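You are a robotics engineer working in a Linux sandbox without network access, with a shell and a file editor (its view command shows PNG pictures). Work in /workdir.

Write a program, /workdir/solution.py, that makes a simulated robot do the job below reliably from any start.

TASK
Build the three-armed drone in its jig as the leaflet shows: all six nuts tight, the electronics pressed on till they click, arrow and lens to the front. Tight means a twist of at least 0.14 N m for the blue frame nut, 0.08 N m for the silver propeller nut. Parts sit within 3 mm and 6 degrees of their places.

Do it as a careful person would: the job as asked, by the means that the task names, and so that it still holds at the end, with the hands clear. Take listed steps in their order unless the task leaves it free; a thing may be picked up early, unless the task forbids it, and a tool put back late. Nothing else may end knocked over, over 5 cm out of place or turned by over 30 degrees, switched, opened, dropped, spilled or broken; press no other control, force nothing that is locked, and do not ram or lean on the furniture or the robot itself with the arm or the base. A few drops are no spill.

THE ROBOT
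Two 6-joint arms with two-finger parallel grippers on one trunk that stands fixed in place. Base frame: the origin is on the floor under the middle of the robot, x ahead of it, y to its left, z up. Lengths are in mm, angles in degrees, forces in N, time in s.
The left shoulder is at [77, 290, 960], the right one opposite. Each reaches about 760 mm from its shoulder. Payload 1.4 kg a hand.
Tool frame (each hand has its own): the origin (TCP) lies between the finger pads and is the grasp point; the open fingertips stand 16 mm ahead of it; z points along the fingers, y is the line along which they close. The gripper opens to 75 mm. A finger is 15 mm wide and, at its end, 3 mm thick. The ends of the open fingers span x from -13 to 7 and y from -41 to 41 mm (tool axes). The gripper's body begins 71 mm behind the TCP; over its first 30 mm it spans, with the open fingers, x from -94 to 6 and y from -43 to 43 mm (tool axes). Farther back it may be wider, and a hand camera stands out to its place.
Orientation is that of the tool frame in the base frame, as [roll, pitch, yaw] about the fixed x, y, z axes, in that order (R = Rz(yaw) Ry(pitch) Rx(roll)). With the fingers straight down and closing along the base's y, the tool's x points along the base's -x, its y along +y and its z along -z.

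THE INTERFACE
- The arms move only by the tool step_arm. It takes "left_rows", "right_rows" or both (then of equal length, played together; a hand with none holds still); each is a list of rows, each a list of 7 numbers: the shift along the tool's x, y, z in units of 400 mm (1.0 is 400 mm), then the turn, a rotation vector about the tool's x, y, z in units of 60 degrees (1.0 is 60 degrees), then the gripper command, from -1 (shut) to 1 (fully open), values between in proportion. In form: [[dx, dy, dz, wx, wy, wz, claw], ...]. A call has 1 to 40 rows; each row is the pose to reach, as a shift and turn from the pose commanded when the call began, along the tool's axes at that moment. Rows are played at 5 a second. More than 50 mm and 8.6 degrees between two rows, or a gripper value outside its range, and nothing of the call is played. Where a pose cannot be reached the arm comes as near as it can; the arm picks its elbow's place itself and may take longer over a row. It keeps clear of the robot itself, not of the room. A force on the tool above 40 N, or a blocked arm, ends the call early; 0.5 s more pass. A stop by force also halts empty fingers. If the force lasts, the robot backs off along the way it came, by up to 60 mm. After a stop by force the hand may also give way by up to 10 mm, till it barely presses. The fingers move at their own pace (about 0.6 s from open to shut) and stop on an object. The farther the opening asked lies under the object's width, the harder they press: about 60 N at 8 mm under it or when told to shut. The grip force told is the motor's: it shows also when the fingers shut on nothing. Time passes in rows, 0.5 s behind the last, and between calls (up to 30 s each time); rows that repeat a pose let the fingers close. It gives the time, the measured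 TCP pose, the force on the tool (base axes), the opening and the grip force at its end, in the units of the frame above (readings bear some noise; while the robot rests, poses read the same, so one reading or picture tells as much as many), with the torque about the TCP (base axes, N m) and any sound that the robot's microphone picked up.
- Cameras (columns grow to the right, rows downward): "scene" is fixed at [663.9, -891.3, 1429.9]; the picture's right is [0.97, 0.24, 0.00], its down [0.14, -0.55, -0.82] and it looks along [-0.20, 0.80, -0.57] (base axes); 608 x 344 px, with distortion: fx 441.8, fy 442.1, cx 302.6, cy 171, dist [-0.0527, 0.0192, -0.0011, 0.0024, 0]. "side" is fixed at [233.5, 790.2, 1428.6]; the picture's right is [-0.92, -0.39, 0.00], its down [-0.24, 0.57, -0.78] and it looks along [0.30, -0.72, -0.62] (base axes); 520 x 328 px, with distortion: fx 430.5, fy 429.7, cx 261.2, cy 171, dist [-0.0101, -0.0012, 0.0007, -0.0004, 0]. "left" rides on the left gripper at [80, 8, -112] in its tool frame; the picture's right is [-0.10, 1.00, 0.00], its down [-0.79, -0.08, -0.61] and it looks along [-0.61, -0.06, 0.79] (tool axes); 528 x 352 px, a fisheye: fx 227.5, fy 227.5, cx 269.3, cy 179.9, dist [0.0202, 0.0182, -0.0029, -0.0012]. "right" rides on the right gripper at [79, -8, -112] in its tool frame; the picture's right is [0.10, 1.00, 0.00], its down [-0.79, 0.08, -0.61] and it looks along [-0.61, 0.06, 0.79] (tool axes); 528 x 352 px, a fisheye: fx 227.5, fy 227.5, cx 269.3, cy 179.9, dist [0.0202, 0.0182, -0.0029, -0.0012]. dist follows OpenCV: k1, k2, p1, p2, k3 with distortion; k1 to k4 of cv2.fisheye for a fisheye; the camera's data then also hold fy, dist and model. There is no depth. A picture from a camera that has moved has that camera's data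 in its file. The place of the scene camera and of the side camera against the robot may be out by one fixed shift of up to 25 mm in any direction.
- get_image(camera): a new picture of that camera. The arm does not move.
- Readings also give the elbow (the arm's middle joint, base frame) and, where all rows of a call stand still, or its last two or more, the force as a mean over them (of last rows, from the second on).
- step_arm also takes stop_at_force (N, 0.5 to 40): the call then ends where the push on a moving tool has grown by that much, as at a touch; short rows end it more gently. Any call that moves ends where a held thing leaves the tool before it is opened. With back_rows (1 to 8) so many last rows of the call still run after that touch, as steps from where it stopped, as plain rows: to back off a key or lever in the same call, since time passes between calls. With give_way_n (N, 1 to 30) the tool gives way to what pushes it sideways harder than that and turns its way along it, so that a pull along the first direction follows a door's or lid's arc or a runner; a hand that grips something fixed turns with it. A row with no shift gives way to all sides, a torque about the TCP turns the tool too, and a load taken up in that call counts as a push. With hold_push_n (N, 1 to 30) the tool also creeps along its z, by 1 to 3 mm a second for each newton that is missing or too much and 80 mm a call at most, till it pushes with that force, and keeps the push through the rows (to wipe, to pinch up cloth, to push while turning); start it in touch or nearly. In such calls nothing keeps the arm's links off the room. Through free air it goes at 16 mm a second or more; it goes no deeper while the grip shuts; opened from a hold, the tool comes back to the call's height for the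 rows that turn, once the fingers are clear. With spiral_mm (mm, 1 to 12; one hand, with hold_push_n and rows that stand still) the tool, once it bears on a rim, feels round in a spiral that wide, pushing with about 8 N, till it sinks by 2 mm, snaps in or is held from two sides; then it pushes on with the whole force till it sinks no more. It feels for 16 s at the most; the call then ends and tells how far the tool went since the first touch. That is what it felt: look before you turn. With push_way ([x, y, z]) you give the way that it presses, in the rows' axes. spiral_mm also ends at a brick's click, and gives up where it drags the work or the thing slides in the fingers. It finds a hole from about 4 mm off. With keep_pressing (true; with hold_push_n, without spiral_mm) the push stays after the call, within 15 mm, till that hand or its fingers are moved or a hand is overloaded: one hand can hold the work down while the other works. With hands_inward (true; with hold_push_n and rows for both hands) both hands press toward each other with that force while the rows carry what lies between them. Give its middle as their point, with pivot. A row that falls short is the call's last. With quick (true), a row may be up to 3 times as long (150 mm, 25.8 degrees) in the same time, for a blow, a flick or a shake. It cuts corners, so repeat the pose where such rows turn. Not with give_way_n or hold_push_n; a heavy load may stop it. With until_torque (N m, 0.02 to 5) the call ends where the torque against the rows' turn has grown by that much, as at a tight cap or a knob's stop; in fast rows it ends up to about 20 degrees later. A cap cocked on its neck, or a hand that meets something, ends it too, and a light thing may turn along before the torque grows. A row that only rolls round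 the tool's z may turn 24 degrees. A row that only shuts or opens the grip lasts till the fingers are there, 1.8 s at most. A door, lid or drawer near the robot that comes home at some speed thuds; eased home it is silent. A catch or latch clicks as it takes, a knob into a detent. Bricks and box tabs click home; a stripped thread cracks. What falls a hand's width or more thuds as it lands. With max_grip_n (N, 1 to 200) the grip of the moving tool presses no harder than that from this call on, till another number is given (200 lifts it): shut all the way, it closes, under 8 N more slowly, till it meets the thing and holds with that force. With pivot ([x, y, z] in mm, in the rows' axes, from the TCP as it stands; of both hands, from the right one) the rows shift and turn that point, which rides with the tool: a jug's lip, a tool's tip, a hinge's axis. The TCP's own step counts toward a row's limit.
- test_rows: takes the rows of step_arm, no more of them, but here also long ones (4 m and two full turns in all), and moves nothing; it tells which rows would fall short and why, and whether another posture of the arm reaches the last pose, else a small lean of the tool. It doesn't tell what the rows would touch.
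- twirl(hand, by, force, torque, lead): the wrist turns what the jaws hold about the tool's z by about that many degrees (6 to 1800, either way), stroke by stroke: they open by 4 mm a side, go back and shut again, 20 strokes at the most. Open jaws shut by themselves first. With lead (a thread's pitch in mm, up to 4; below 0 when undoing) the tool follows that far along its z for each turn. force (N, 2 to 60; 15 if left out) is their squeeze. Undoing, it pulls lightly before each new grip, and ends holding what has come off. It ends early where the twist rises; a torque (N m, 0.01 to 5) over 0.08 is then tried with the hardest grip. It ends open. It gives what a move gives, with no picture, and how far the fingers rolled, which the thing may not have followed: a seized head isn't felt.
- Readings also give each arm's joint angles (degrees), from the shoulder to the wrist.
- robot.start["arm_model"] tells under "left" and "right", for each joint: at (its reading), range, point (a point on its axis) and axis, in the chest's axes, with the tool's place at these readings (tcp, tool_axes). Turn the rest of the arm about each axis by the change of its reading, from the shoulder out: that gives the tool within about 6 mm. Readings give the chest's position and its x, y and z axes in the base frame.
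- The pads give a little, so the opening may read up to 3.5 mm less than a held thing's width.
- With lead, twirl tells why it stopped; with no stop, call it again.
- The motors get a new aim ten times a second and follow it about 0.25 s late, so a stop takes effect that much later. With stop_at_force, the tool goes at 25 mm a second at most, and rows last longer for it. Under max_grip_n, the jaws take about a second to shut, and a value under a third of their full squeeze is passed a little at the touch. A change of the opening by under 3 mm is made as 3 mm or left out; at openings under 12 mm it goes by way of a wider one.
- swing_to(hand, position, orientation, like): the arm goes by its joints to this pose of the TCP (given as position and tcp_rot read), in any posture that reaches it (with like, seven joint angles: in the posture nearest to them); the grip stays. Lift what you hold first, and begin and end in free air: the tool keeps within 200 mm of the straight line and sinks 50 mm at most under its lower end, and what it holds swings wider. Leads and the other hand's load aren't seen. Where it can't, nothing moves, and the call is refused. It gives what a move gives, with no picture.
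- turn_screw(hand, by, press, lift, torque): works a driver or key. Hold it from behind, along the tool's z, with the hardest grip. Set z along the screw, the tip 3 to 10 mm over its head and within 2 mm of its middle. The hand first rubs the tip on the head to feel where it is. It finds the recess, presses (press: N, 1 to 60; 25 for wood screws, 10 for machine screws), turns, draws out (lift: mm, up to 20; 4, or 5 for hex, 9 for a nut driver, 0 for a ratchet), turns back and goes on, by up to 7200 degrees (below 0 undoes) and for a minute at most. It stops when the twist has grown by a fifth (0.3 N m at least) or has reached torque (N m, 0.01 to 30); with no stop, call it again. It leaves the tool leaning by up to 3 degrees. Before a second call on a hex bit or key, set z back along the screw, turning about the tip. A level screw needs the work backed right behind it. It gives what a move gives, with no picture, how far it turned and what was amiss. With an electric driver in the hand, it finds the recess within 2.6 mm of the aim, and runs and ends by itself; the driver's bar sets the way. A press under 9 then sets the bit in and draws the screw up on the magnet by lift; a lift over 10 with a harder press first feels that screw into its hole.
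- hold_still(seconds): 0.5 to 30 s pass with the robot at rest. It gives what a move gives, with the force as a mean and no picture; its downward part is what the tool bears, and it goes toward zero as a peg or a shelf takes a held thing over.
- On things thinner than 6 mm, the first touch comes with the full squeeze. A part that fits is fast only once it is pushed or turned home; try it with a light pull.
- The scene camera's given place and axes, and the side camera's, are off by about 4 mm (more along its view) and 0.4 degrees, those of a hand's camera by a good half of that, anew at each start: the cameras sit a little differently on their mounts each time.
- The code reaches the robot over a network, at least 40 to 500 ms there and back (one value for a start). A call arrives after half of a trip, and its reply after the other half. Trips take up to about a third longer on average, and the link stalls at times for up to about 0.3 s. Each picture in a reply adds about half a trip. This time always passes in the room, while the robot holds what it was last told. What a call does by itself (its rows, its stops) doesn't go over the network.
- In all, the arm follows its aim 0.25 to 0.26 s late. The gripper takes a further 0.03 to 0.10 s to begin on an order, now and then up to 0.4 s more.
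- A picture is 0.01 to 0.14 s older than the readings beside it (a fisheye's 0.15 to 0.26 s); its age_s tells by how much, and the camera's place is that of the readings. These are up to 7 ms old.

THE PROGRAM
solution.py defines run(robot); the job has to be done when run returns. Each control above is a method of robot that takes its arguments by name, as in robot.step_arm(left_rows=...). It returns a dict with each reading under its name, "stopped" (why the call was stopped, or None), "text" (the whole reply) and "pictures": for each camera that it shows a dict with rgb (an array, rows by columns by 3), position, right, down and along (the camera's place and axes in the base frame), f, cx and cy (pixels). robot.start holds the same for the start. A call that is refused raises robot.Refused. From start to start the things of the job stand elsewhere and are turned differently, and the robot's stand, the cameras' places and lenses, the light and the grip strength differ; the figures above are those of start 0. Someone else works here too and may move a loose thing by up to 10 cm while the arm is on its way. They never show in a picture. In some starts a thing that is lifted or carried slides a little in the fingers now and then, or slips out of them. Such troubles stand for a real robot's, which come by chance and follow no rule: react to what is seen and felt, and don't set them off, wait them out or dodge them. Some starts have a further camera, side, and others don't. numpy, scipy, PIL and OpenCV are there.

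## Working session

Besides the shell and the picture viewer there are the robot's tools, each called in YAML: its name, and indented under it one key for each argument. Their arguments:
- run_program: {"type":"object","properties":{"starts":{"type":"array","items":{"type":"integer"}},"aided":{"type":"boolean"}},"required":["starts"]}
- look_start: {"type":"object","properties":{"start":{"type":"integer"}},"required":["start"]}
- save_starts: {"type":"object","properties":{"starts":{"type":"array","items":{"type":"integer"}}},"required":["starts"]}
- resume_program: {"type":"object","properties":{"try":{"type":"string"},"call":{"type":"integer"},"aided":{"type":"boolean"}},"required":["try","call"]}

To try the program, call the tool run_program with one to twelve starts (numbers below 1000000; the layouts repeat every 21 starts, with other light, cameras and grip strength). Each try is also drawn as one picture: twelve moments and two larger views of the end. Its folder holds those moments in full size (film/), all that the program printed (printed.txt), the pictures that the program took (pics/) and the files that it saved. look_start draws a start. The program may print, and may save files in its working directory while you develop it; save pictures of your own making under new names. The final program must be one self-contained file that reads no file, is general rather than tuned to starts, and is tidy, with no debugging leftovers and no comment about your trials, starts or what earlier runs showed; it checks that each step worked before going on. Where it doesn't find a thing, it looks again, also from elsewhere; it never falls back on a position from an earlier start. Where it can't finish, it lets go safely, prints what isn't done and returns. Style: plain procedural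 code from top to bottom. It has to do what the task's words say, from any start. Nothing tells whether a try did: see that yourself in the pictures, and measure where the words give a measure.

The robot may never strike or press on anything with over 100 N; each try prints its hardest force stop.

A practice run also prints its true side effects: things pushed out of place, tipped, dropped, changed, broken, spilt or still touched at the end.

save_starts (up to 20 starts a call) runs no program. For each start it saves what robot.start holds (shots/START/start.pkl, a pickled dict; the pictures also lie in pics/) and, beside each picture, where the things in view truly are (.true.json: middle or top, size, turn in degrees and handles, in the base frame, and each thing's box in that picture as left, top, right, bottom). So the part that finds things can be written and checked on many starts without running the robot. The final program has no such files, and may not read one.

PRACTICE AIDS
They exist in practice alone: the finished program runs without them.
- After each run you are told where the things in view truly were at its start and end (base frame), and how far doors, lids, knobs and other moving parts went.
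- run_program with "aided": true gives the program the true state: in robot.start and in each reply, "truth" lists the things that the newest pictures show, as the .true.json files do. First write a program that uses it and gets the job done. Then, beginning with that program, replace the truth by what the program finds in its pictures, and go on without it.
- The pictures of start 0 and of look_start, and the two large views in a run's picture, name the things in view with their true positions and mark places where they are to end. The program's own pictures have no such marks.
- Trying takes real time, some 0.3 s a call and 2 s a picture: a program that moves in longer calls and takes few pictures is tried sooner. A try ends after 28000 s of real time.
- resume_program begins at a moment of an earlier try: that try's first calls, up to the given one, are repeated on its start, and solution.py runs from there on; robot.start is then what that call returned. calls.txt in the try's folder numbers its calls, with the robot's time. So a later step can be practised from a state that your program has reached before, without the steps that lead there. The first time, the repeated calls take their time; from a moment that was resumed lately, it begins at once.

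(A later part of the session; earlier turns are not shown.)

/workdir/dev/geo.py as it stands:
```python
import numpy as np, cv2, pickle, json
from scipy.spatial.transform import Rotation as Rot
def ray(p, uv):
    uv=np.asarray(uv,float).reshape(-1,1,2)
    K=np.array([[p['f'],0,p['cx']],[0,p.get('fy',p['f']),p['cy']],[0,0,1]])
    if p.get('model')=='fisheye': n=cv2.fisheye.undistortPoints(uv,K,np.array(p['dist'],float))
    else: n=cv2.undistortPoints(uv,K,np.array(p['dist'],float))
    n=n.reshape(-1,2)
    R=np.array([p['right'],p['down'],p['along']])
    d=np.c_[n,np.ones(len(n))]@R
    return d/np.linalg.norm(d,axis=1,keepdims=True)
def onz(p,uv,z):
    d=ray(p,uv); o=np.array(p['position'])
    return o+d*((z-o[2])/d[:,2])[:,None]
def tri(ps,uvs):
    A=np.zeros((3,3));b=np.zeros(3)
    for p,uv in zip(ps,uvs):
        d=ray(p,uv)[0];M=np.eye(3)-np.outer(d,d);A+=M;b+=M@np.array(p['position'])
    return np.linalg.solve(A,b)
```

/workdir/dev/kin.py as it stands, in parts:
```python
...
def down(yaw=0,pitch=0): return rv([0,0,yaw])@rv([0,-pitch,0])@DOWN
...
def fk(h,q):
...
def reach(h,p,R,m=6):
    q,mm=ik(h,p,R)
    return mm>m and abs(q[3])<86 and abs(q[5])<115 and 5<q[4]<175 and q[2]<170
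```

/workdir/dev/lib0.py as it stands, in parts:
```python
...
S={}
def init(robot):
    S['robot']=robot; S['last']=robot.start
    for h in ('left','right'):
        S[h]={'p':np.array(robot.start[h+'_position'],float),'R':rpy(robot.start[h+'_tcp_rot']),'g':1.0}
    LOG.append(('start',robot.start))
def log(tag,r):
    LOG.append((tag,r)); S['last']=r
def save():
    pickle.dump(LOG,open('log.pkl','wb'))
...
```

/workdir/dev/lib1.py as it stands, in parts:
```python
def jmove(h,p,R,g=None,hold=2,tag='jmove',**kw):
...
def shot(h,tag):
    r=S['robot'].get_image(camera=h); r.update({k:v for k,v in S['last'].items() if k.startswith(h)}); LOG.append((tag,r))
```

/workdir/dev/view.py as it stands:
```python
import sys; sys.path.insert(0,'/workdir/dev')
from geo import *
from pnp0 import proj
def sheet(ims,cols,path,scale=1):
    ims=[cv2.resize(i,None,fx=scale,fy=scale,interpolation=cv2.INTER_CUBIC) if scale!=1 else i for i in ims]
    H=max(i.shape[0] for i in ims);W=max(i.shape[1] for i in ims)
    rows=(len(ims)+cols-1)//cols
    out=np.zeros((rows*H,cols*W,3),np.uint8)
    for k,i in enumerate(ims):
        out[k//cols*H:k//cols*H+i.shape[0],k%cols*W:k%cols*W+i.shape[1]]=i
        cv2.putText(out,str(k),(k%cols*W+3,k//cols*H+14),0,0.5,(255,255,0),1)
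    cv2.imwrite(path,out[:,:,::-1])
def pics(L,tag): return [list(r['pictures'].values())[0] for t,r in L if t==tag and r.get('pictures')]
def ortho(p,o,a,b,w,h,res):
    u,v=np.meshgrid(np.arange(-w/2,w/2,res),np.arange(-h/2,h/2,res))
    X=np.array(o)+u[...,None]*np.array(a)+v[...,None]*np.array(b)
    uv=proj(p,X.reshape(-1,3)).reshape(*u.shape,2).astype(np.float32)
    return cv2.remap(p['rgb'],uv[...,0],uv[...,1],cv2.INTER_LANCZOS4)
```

View /tmp/l2.png

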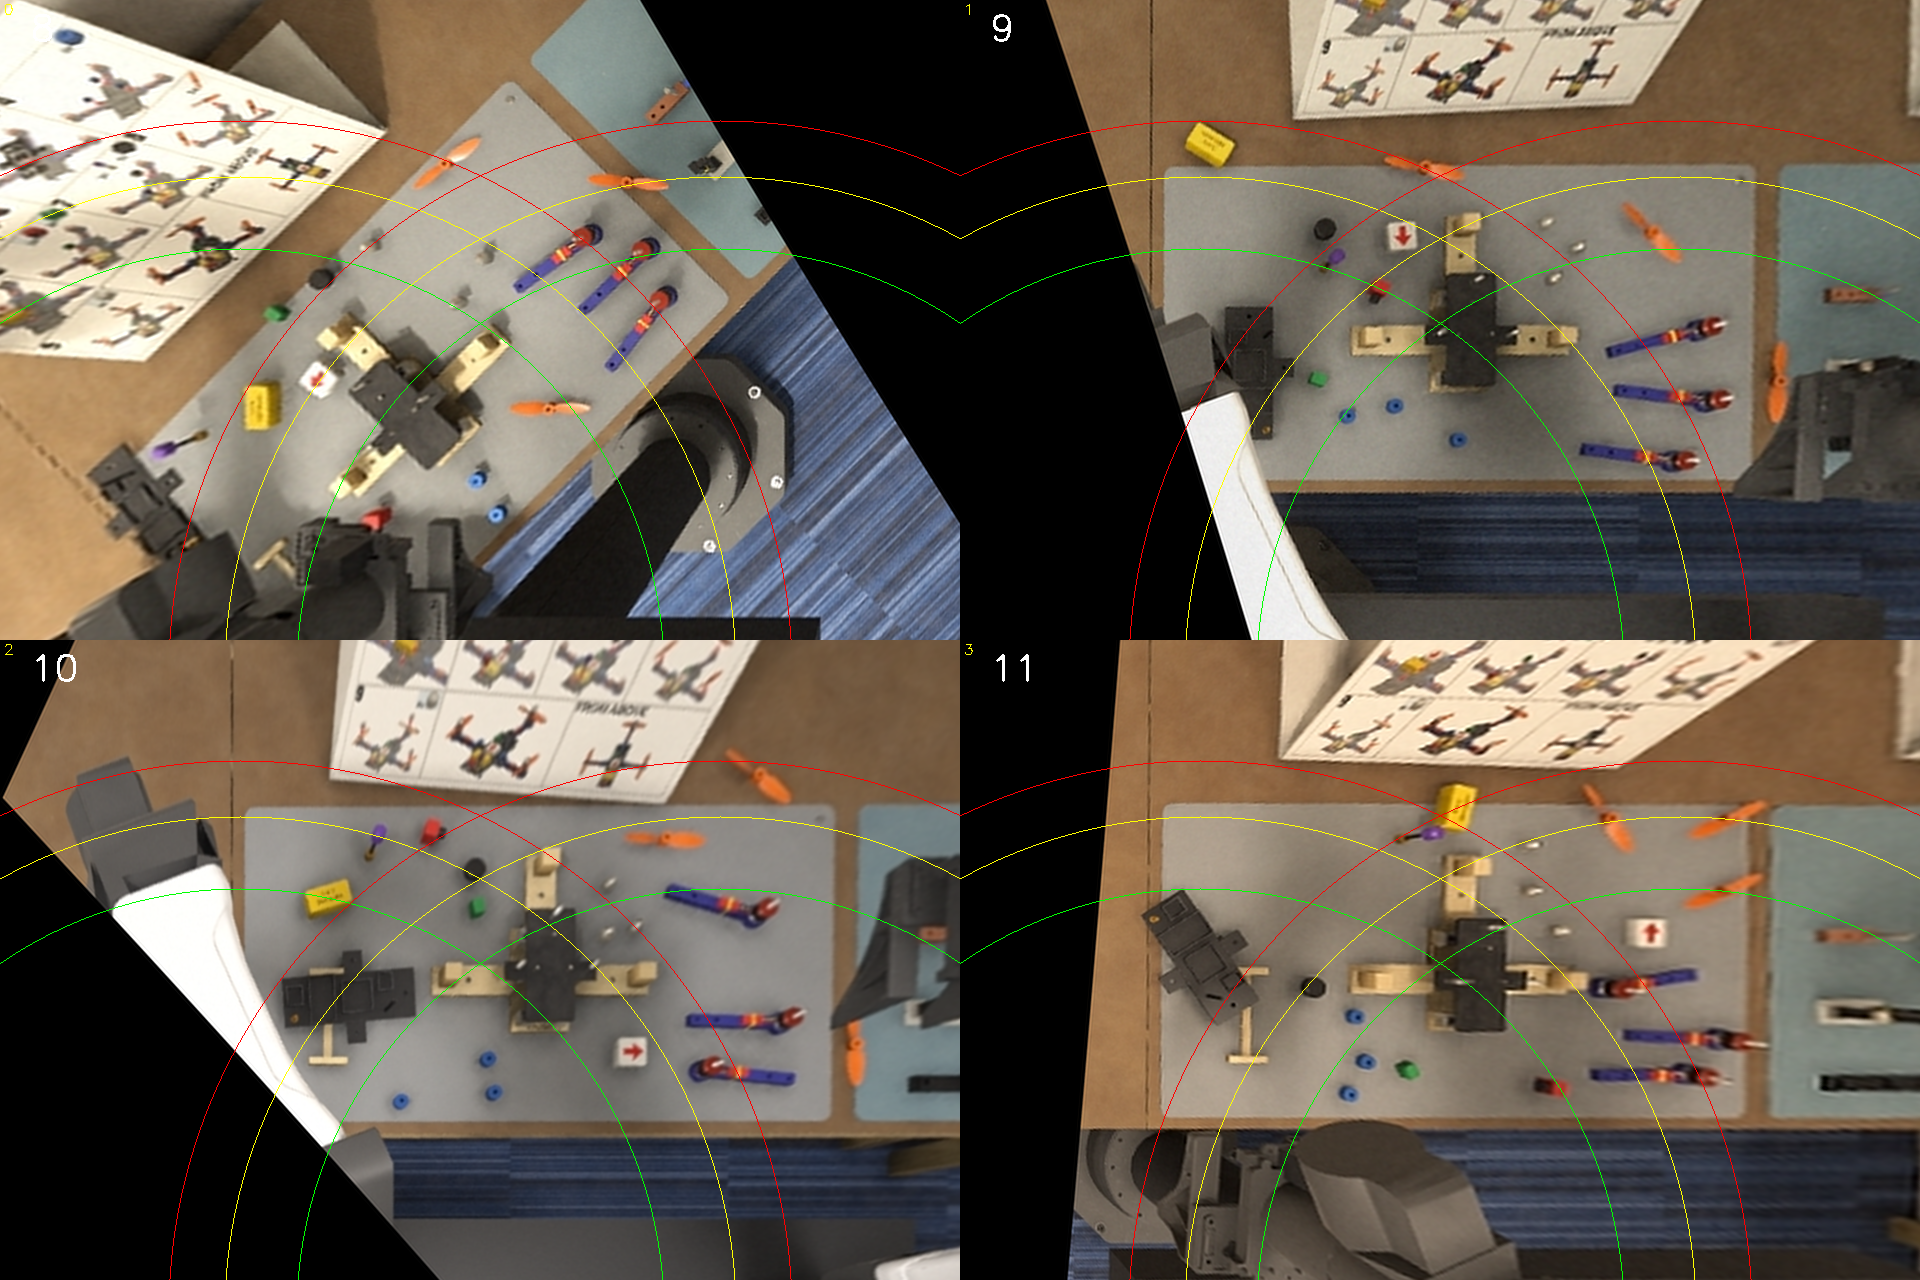

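View /tmp/l4.png

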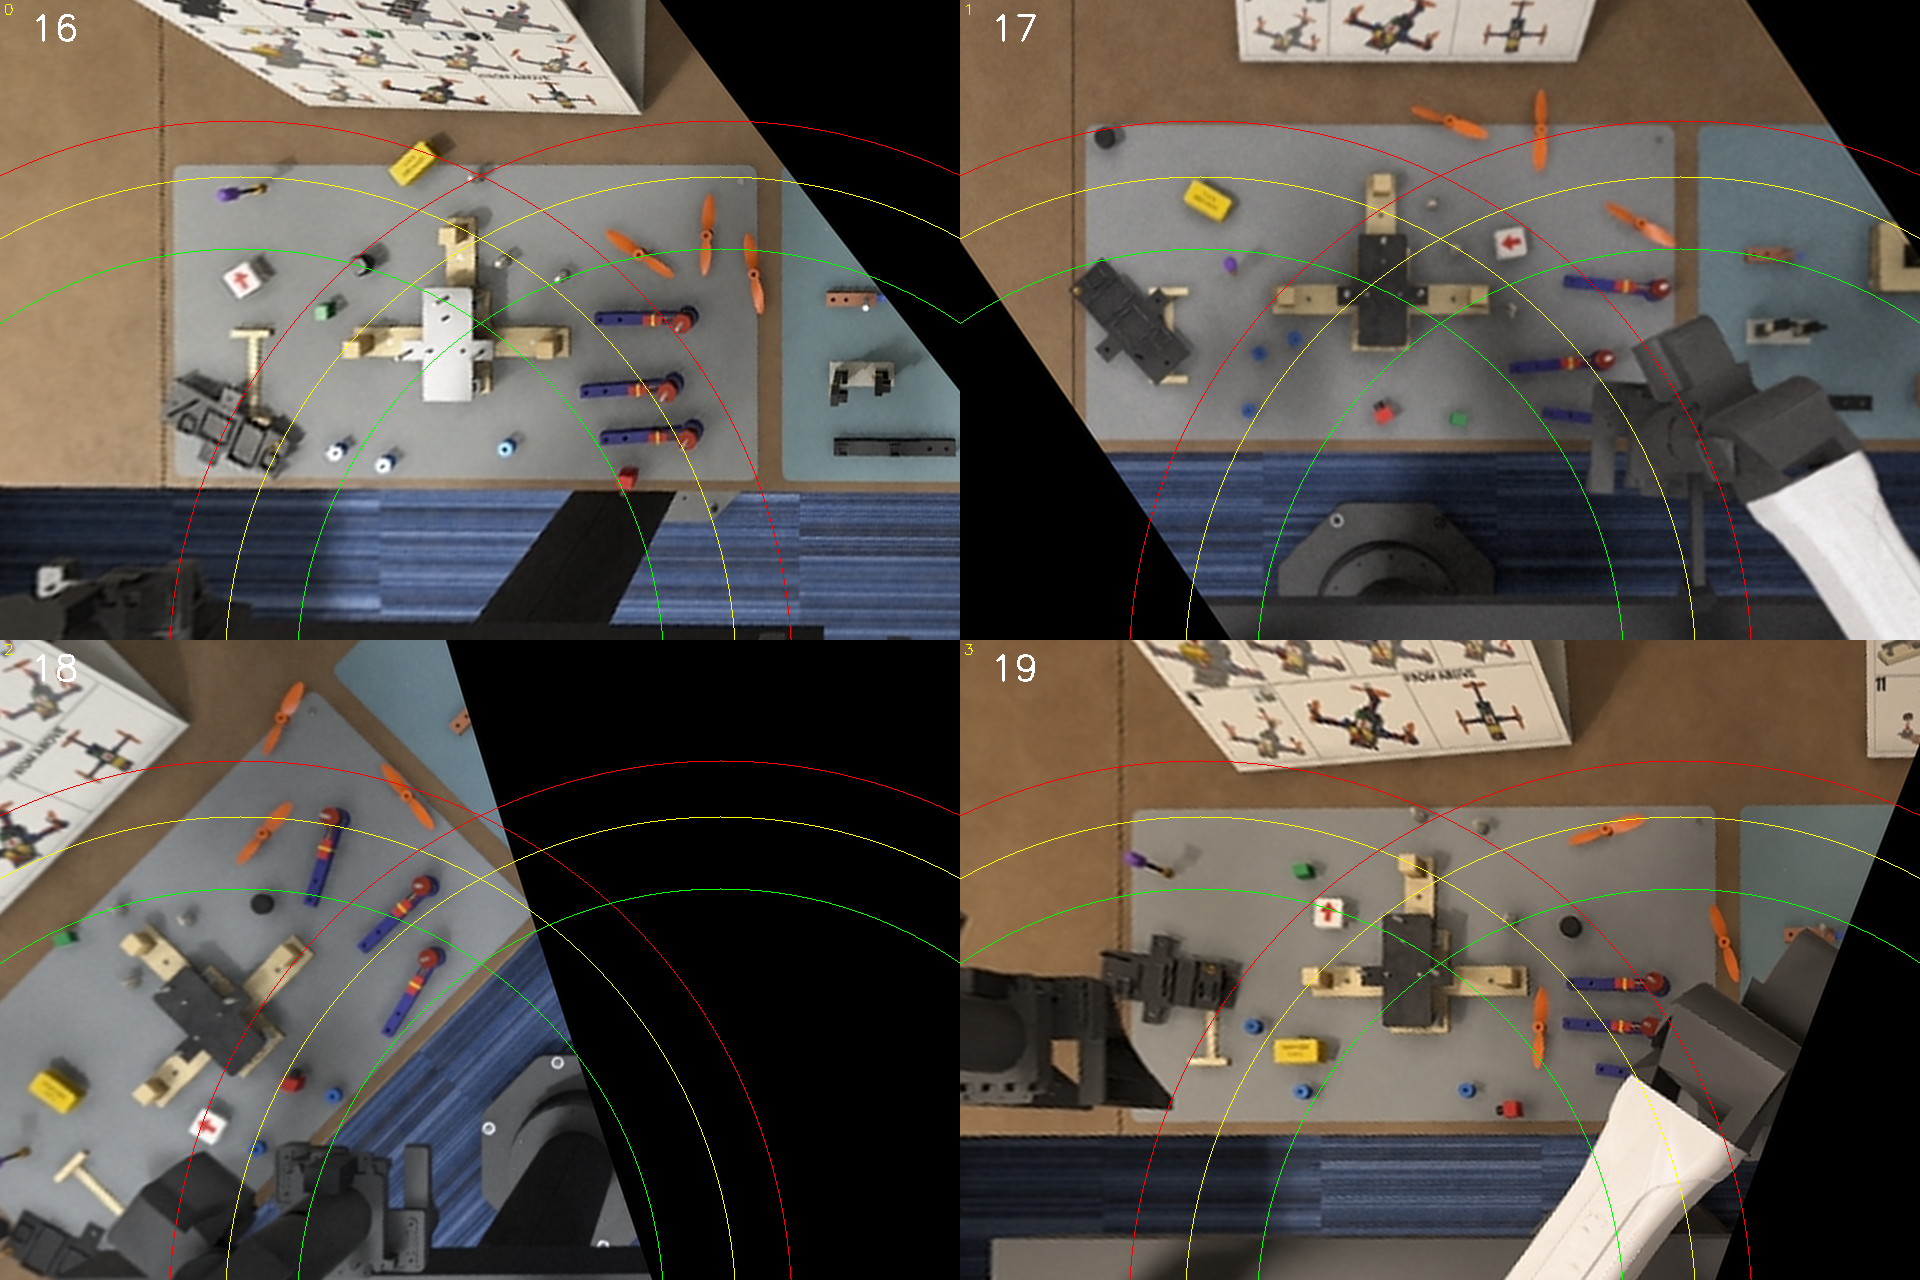

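```bash
cd /workdir; python3 -c "
import cv2,numpy as np
ims=[cv2.resize(cv2.imread(f'/tmp/l{k}.png'),None,fx=0.52,fy=0.52,interpolation=cv2.INTER_AREA) for k in (0,1,3)]
cv2.imwrite('/tmp/a.png',np.vstack([np.hstack(ims[:2]),np.hstack([ims[2],ims[2]*0])]))
import sys; sys.path.insert(0,'dev')
from kin import *
for z in (750,830):
  print('z',z,'max radial; rows: pitch, cols: yaw from radial')
  ys=list(range(0,181,15)); print('    ',ys)
  for pitch in (-60,-45,-30,-15,0,10,20,30,35,40,45,50,55):
    row=[]
    for y in ys:
        ok=[r for r in range(200,780,2) if reach('left',[60+r,300,z],down(y,pitch),2)]
        row.append(max(ok) if ok else 0)
    print(pitch,row)
"
```

```text
z 750 max radial; rows: pitch, cols: yaw from radial
     [0, 15, 30, 45, 60, 75, 90, 105, 120, 135, 150, 165, 180]
-60 [206, 210, 224, 250, 290, 356, 450, 536, 556, 306, 220, 0, 0]
-45 [278, 282, 298, 326, 370, 426, 488, 548, 610, 314, 0, 0, 0]
-30 [354, 358, 372, 396, 430, 468, 508, 554, 598, 286, 0, 0, 0]
-15 [428, 430, 440, 454, 472, 496, 522, 550, 578, 220, 0, 0, 0]
0 [488, 490, 494, 500, 508, 520, 530, 542, 456, 0, 0, 0, 0]
10 [530, 530, 530, 532, 532, 532, 532, 532, 0, 0, 0, 0, 0]
20 [574, 572, 568, 562, 552, 542, 530, 520, 0, 0, 0, 0, 0]
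30 [616, 612, 604, 590, 572, 550, 526, 504, 0, 0, 0, 0, 0]
35 [636, 632, 622, 604, 580, 552, 524, 0, 0, 0, 0, 0, 0]
40 [654, 650, 638, 618, 590, 556, 520, 0, 0, 0, 0, 0, 0]
45 [672, 668, 654, 630, 598, 556, 514, 0, 0, 0, 0, 0, 0]
50 [688, 684, 668, 642, 606, 558, 508, 0, 0, 0, 0, 0, 0]
55 [704, 698, 682, 654, 614, 558, 498, 0, 0, 0, 0, 0, 0]
z 830 max radial; rows: pitch, cols: yaw from radial
     [0, 15, 30, 45, 60, 75, 90, 105, 120, 135, 150, 165, 180]
-60 [0, 0, 0, 212, 254, 324, 438, 546, 556, 306, 0, 0, 0]
-45 [238, 244, 260, 290, 336, 404, 484, 550, 612, 314, 0, 0, 0]
-30 [318, 324, 340, 368, 406, 454, 504, 548, 594, 286, 0, 0, 0]
-15 [404, 408, 418, 436, 458, 486, 514, 542, 570, 220, 0, 0, 0]
0 [478, 478, 482, 490, 498, 508, 520, 530, 456, 0, 0, 0, 0]
10 [518, 518, 518, 520, 520, 520, 520, 520, 0, 0, 0, 0, 0]
20 [562, 560, 556, 550, 540, 530, 520, 504, 0, 0, 0, 0, 0]
30 [606, 602, 594, 580, 562, 538, 516, 480, 0, 0, 0, 0, 0]
35 [626, 624, 612, 594, 570, 542, 512, 0, 0, 0, 0, 0, 0]
40 [648, 644, 630, 610, 580, 546, 506, 0, 0, 0, 0, 0, 0]
45 [668, 662, 648, 624, 590, 548, 498, 0, 0, 0, 0, 0, 0]
50 [686, 680, 664, 638, 600, 550, 488, 0, 0, 0, 0, 0, 0]
55 [704, 698, 680, 652, 608, 552, 474, 0, 0, 0, 0, 0, 0]
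```

View /tmp/a.png

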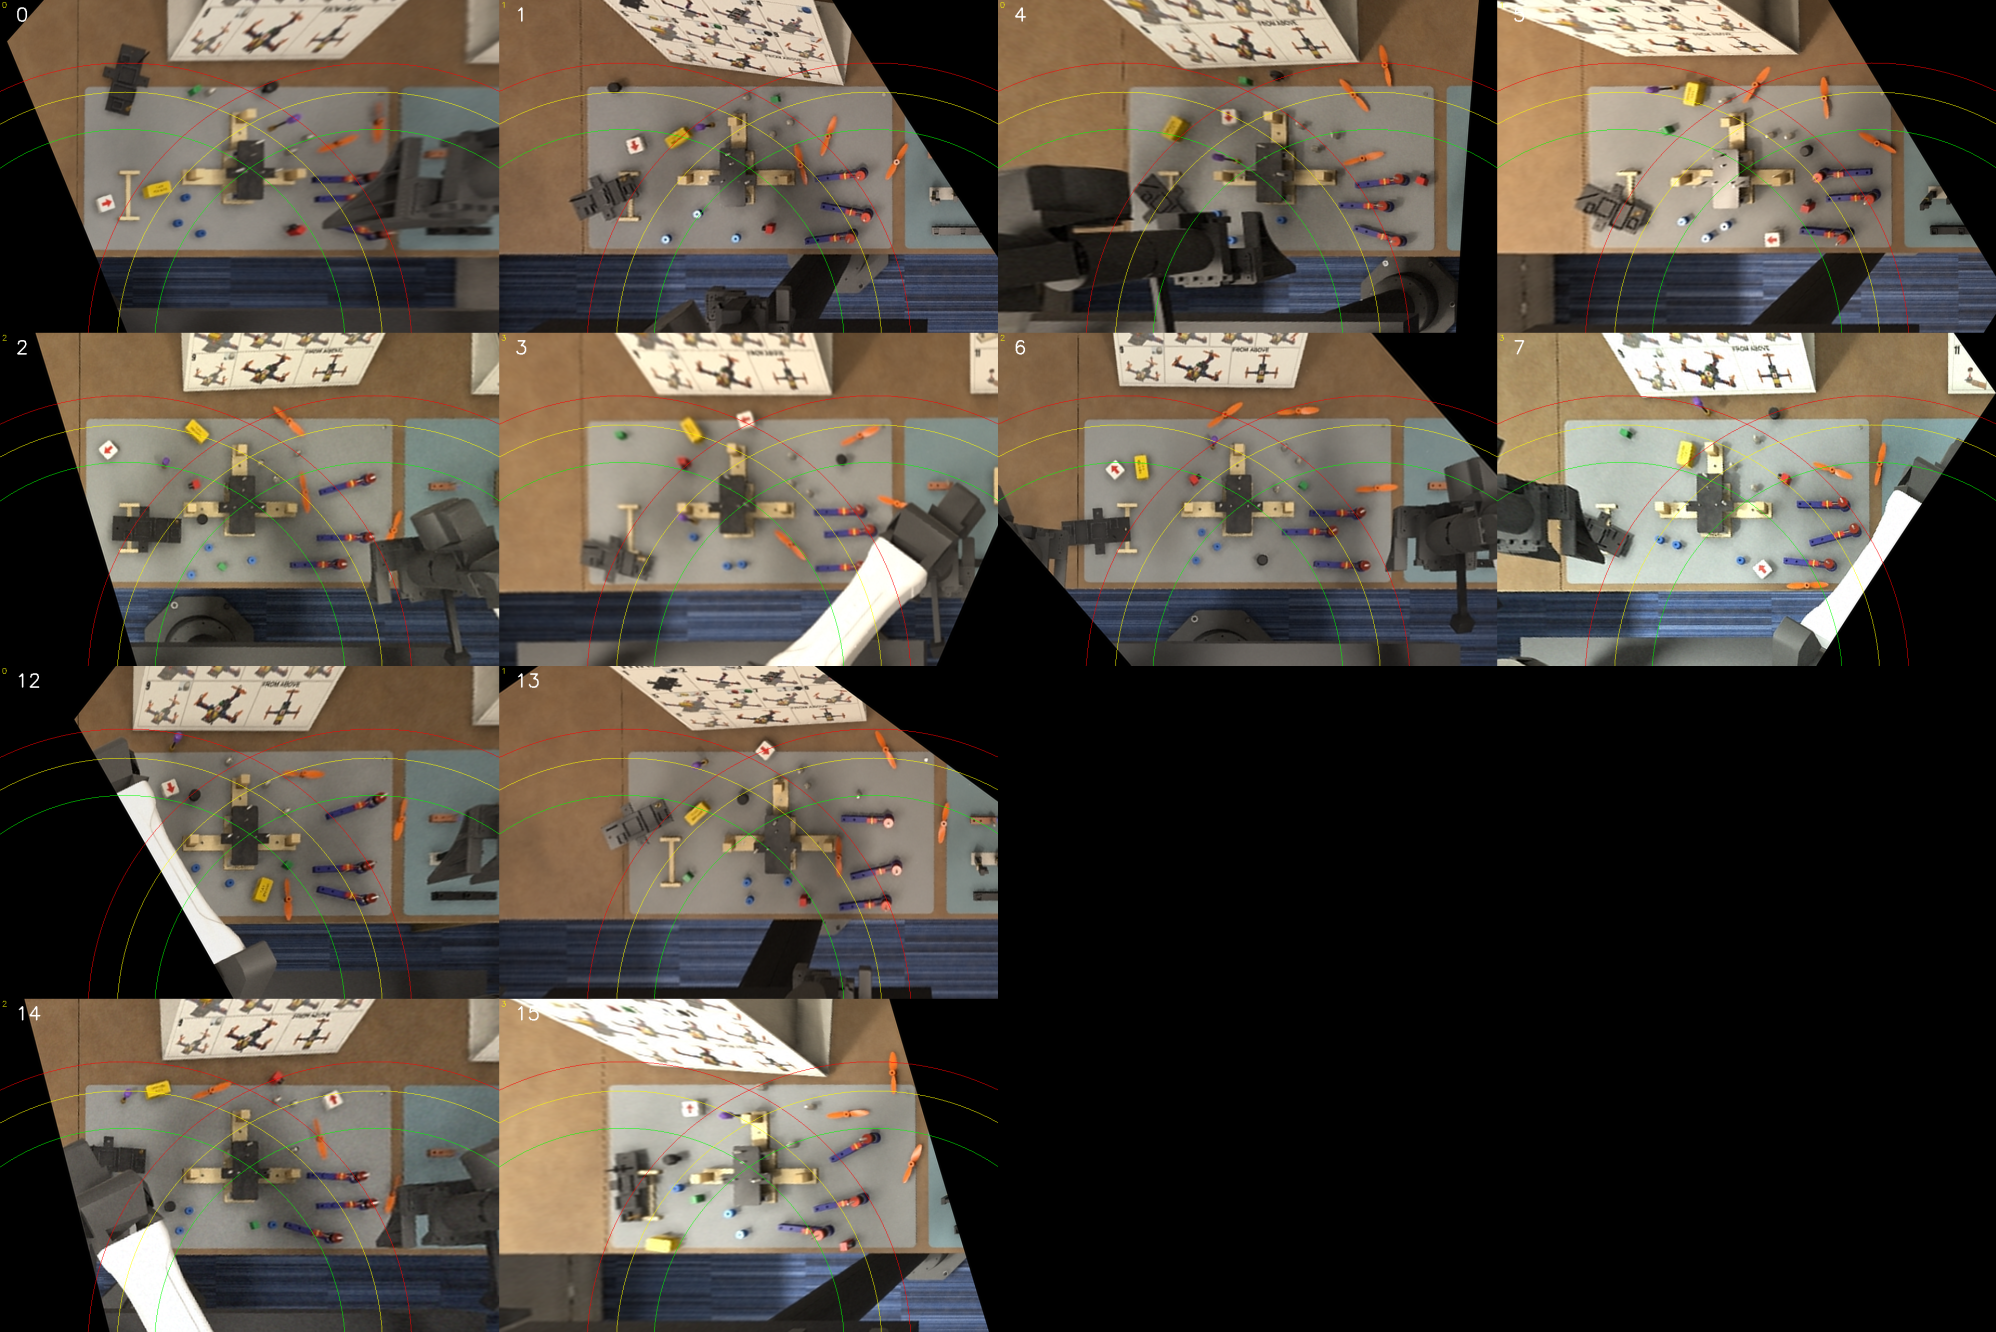

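```bash
cd /workdir
python3 -c "
import sys; sys.path.insert(0,'dev')
from view import *
L=pickle.load(open('runs/004_start0/log.pkl','rb'))
P=pics(L,'jig')+pics(L,'jigf')
sheet([P[3]['rgb'][0:200,170:400],P[5]['rgb'][0:200,160:390],P[1]['rgb'][0:200,150:380],P[13]['rgb'][0:200,140:370]],2,'/tmp/a.png',4)
"
```

```text
(no output)
```

View /tmp/a.png

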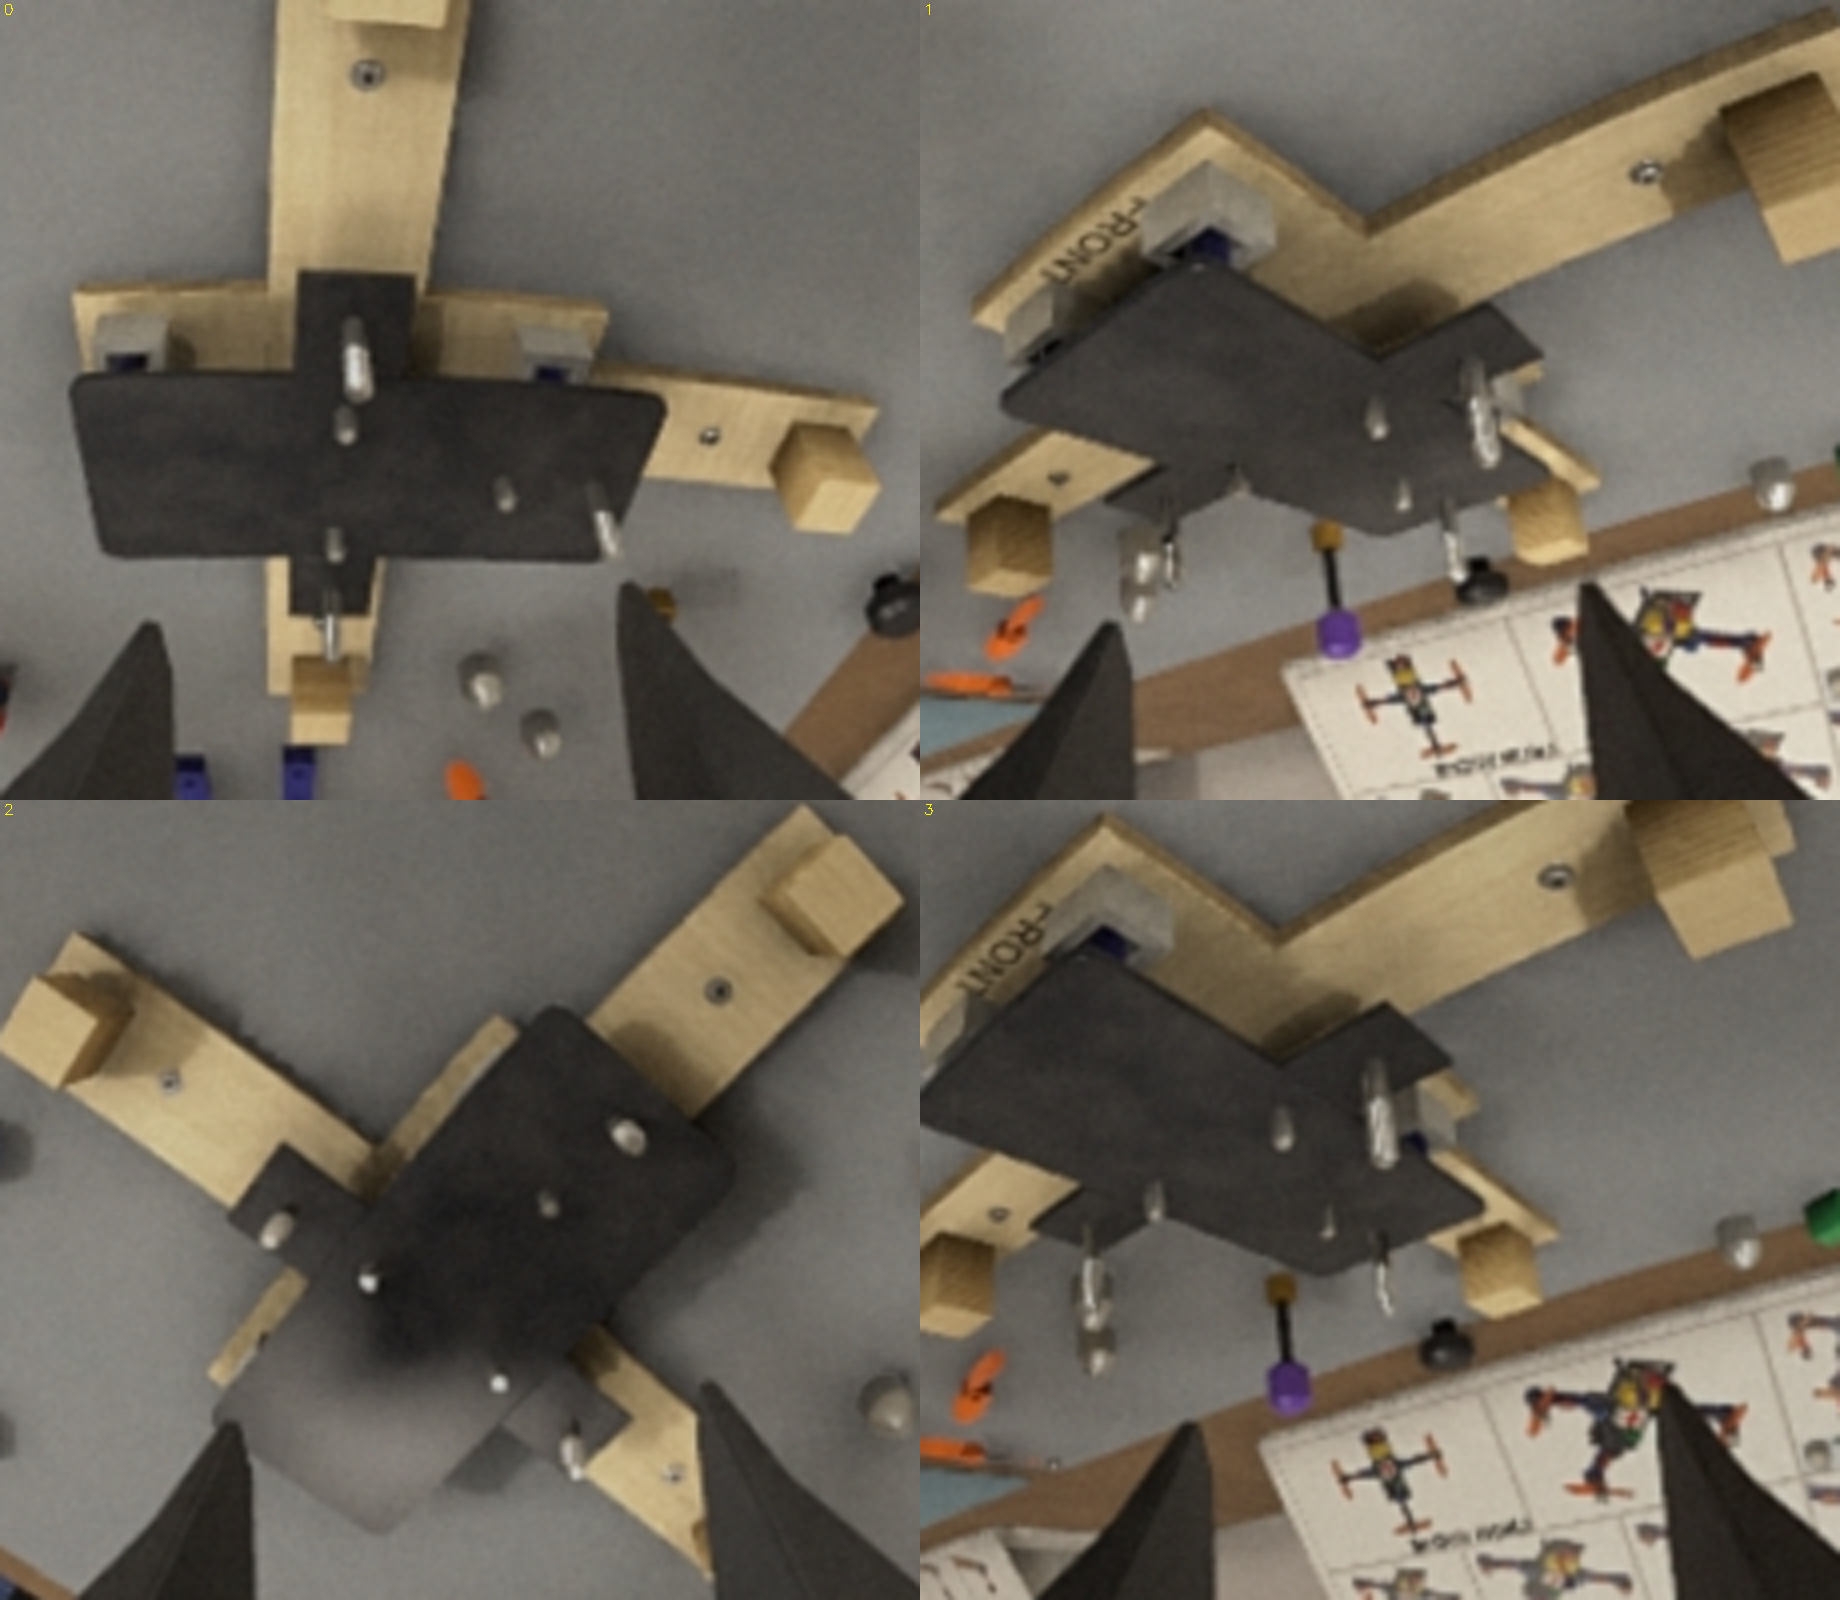

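```bash
cd /workdir; cat > dev/e3.py <<'EOF'
def look(h,t,name,views,zmin):
    s=1 if h=='left' else -1
    t=np.array(t,float)
    az=np.degrees(np.arctan2(t[1]-300*s,t[0]-60))
    for dy,pitch in views:
        R=down(az+dy,pitch)
        dirn=R@np.array([-0.40,0,0.92]); dirn/=np.linalg.norm(dirn)
        off=R@np.array([80,0,-112.])
        k=(t[2]-(zmin+off[2]))/dirn[2]
        p=t-dirn*k-off
        if not reach(h,p,R): continue
        if p[0]>400 and abs(p[1])<150: p[2]=max(p[2],835)
        if not reach(h,p,R): continue
        q=S[h]['p']
        if np.linalg.norm(q-p)>70:
            w=[0.8*q[0]+12,0.8*q[1]+60*s,900]
            jmove(h,w,S[h]['R'] if reach(h,w,S[h]['R']) else down(az,20),hold=0)
        jmove(h,p,R); shot(h,name)
def run(robot):
    init(robot)
    tr={t['name']:t['centre'] for t in robot.start['truth']}
    pl=tr['upper frame plate']
    V=((-100,-20),(-100,10),(-60,25),(-60,-10),(0,-25),(0,0),(0,30),(60,25),(60,-10),(100,10),(100,-20))
    try:
        jmove('right',[250,-400,980],down()); jmove('left',[250,400,980],down())
        if pl[0]==428 and pl[1]==247:
            look('left',[428,247,755],'plate',V,810)
            look('left',[340,66,750],'green',V,800)
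            look('left',[453,114,750],'gps',V,835)
        elif pl[0]==355:
            look('left',[453,157,775],'ant',V,840)
            jmove('left',[300,200,950],down())
            for yaw,g in ((0,1),(0,-1),(-45,-1),(-90,-1),(-90,1),(45,1)):
                jmove('left',[350,70,920],down(yaw),g=g)
                for pr,pt in (([350,-60,930],52),([350,-40,960],52)):
                    if reach('right',pr,down(90,pt)):
                        jmove('right',pr,down(90,pt)); shot('right','grip'); shot('left','own')
                    else: print('no')
        else:
            look('right',[354,-35,750],'gps',V,800)
            for t in robot.start['truth']:
                if t['name']=='motor arm' and t['centre'][0]==341: look('right',t['centre'],'arm',V,810)
                if t['name']=='orange propeller' and t['centre'][0]<600: look('right',t['centre'],'prop',V,800)
    finally:
        save()
EOF
cat dev/lib0.py dev/kin.py dev/lib1.py dev/e3.py > solution.py
```

```text
(no output)
```

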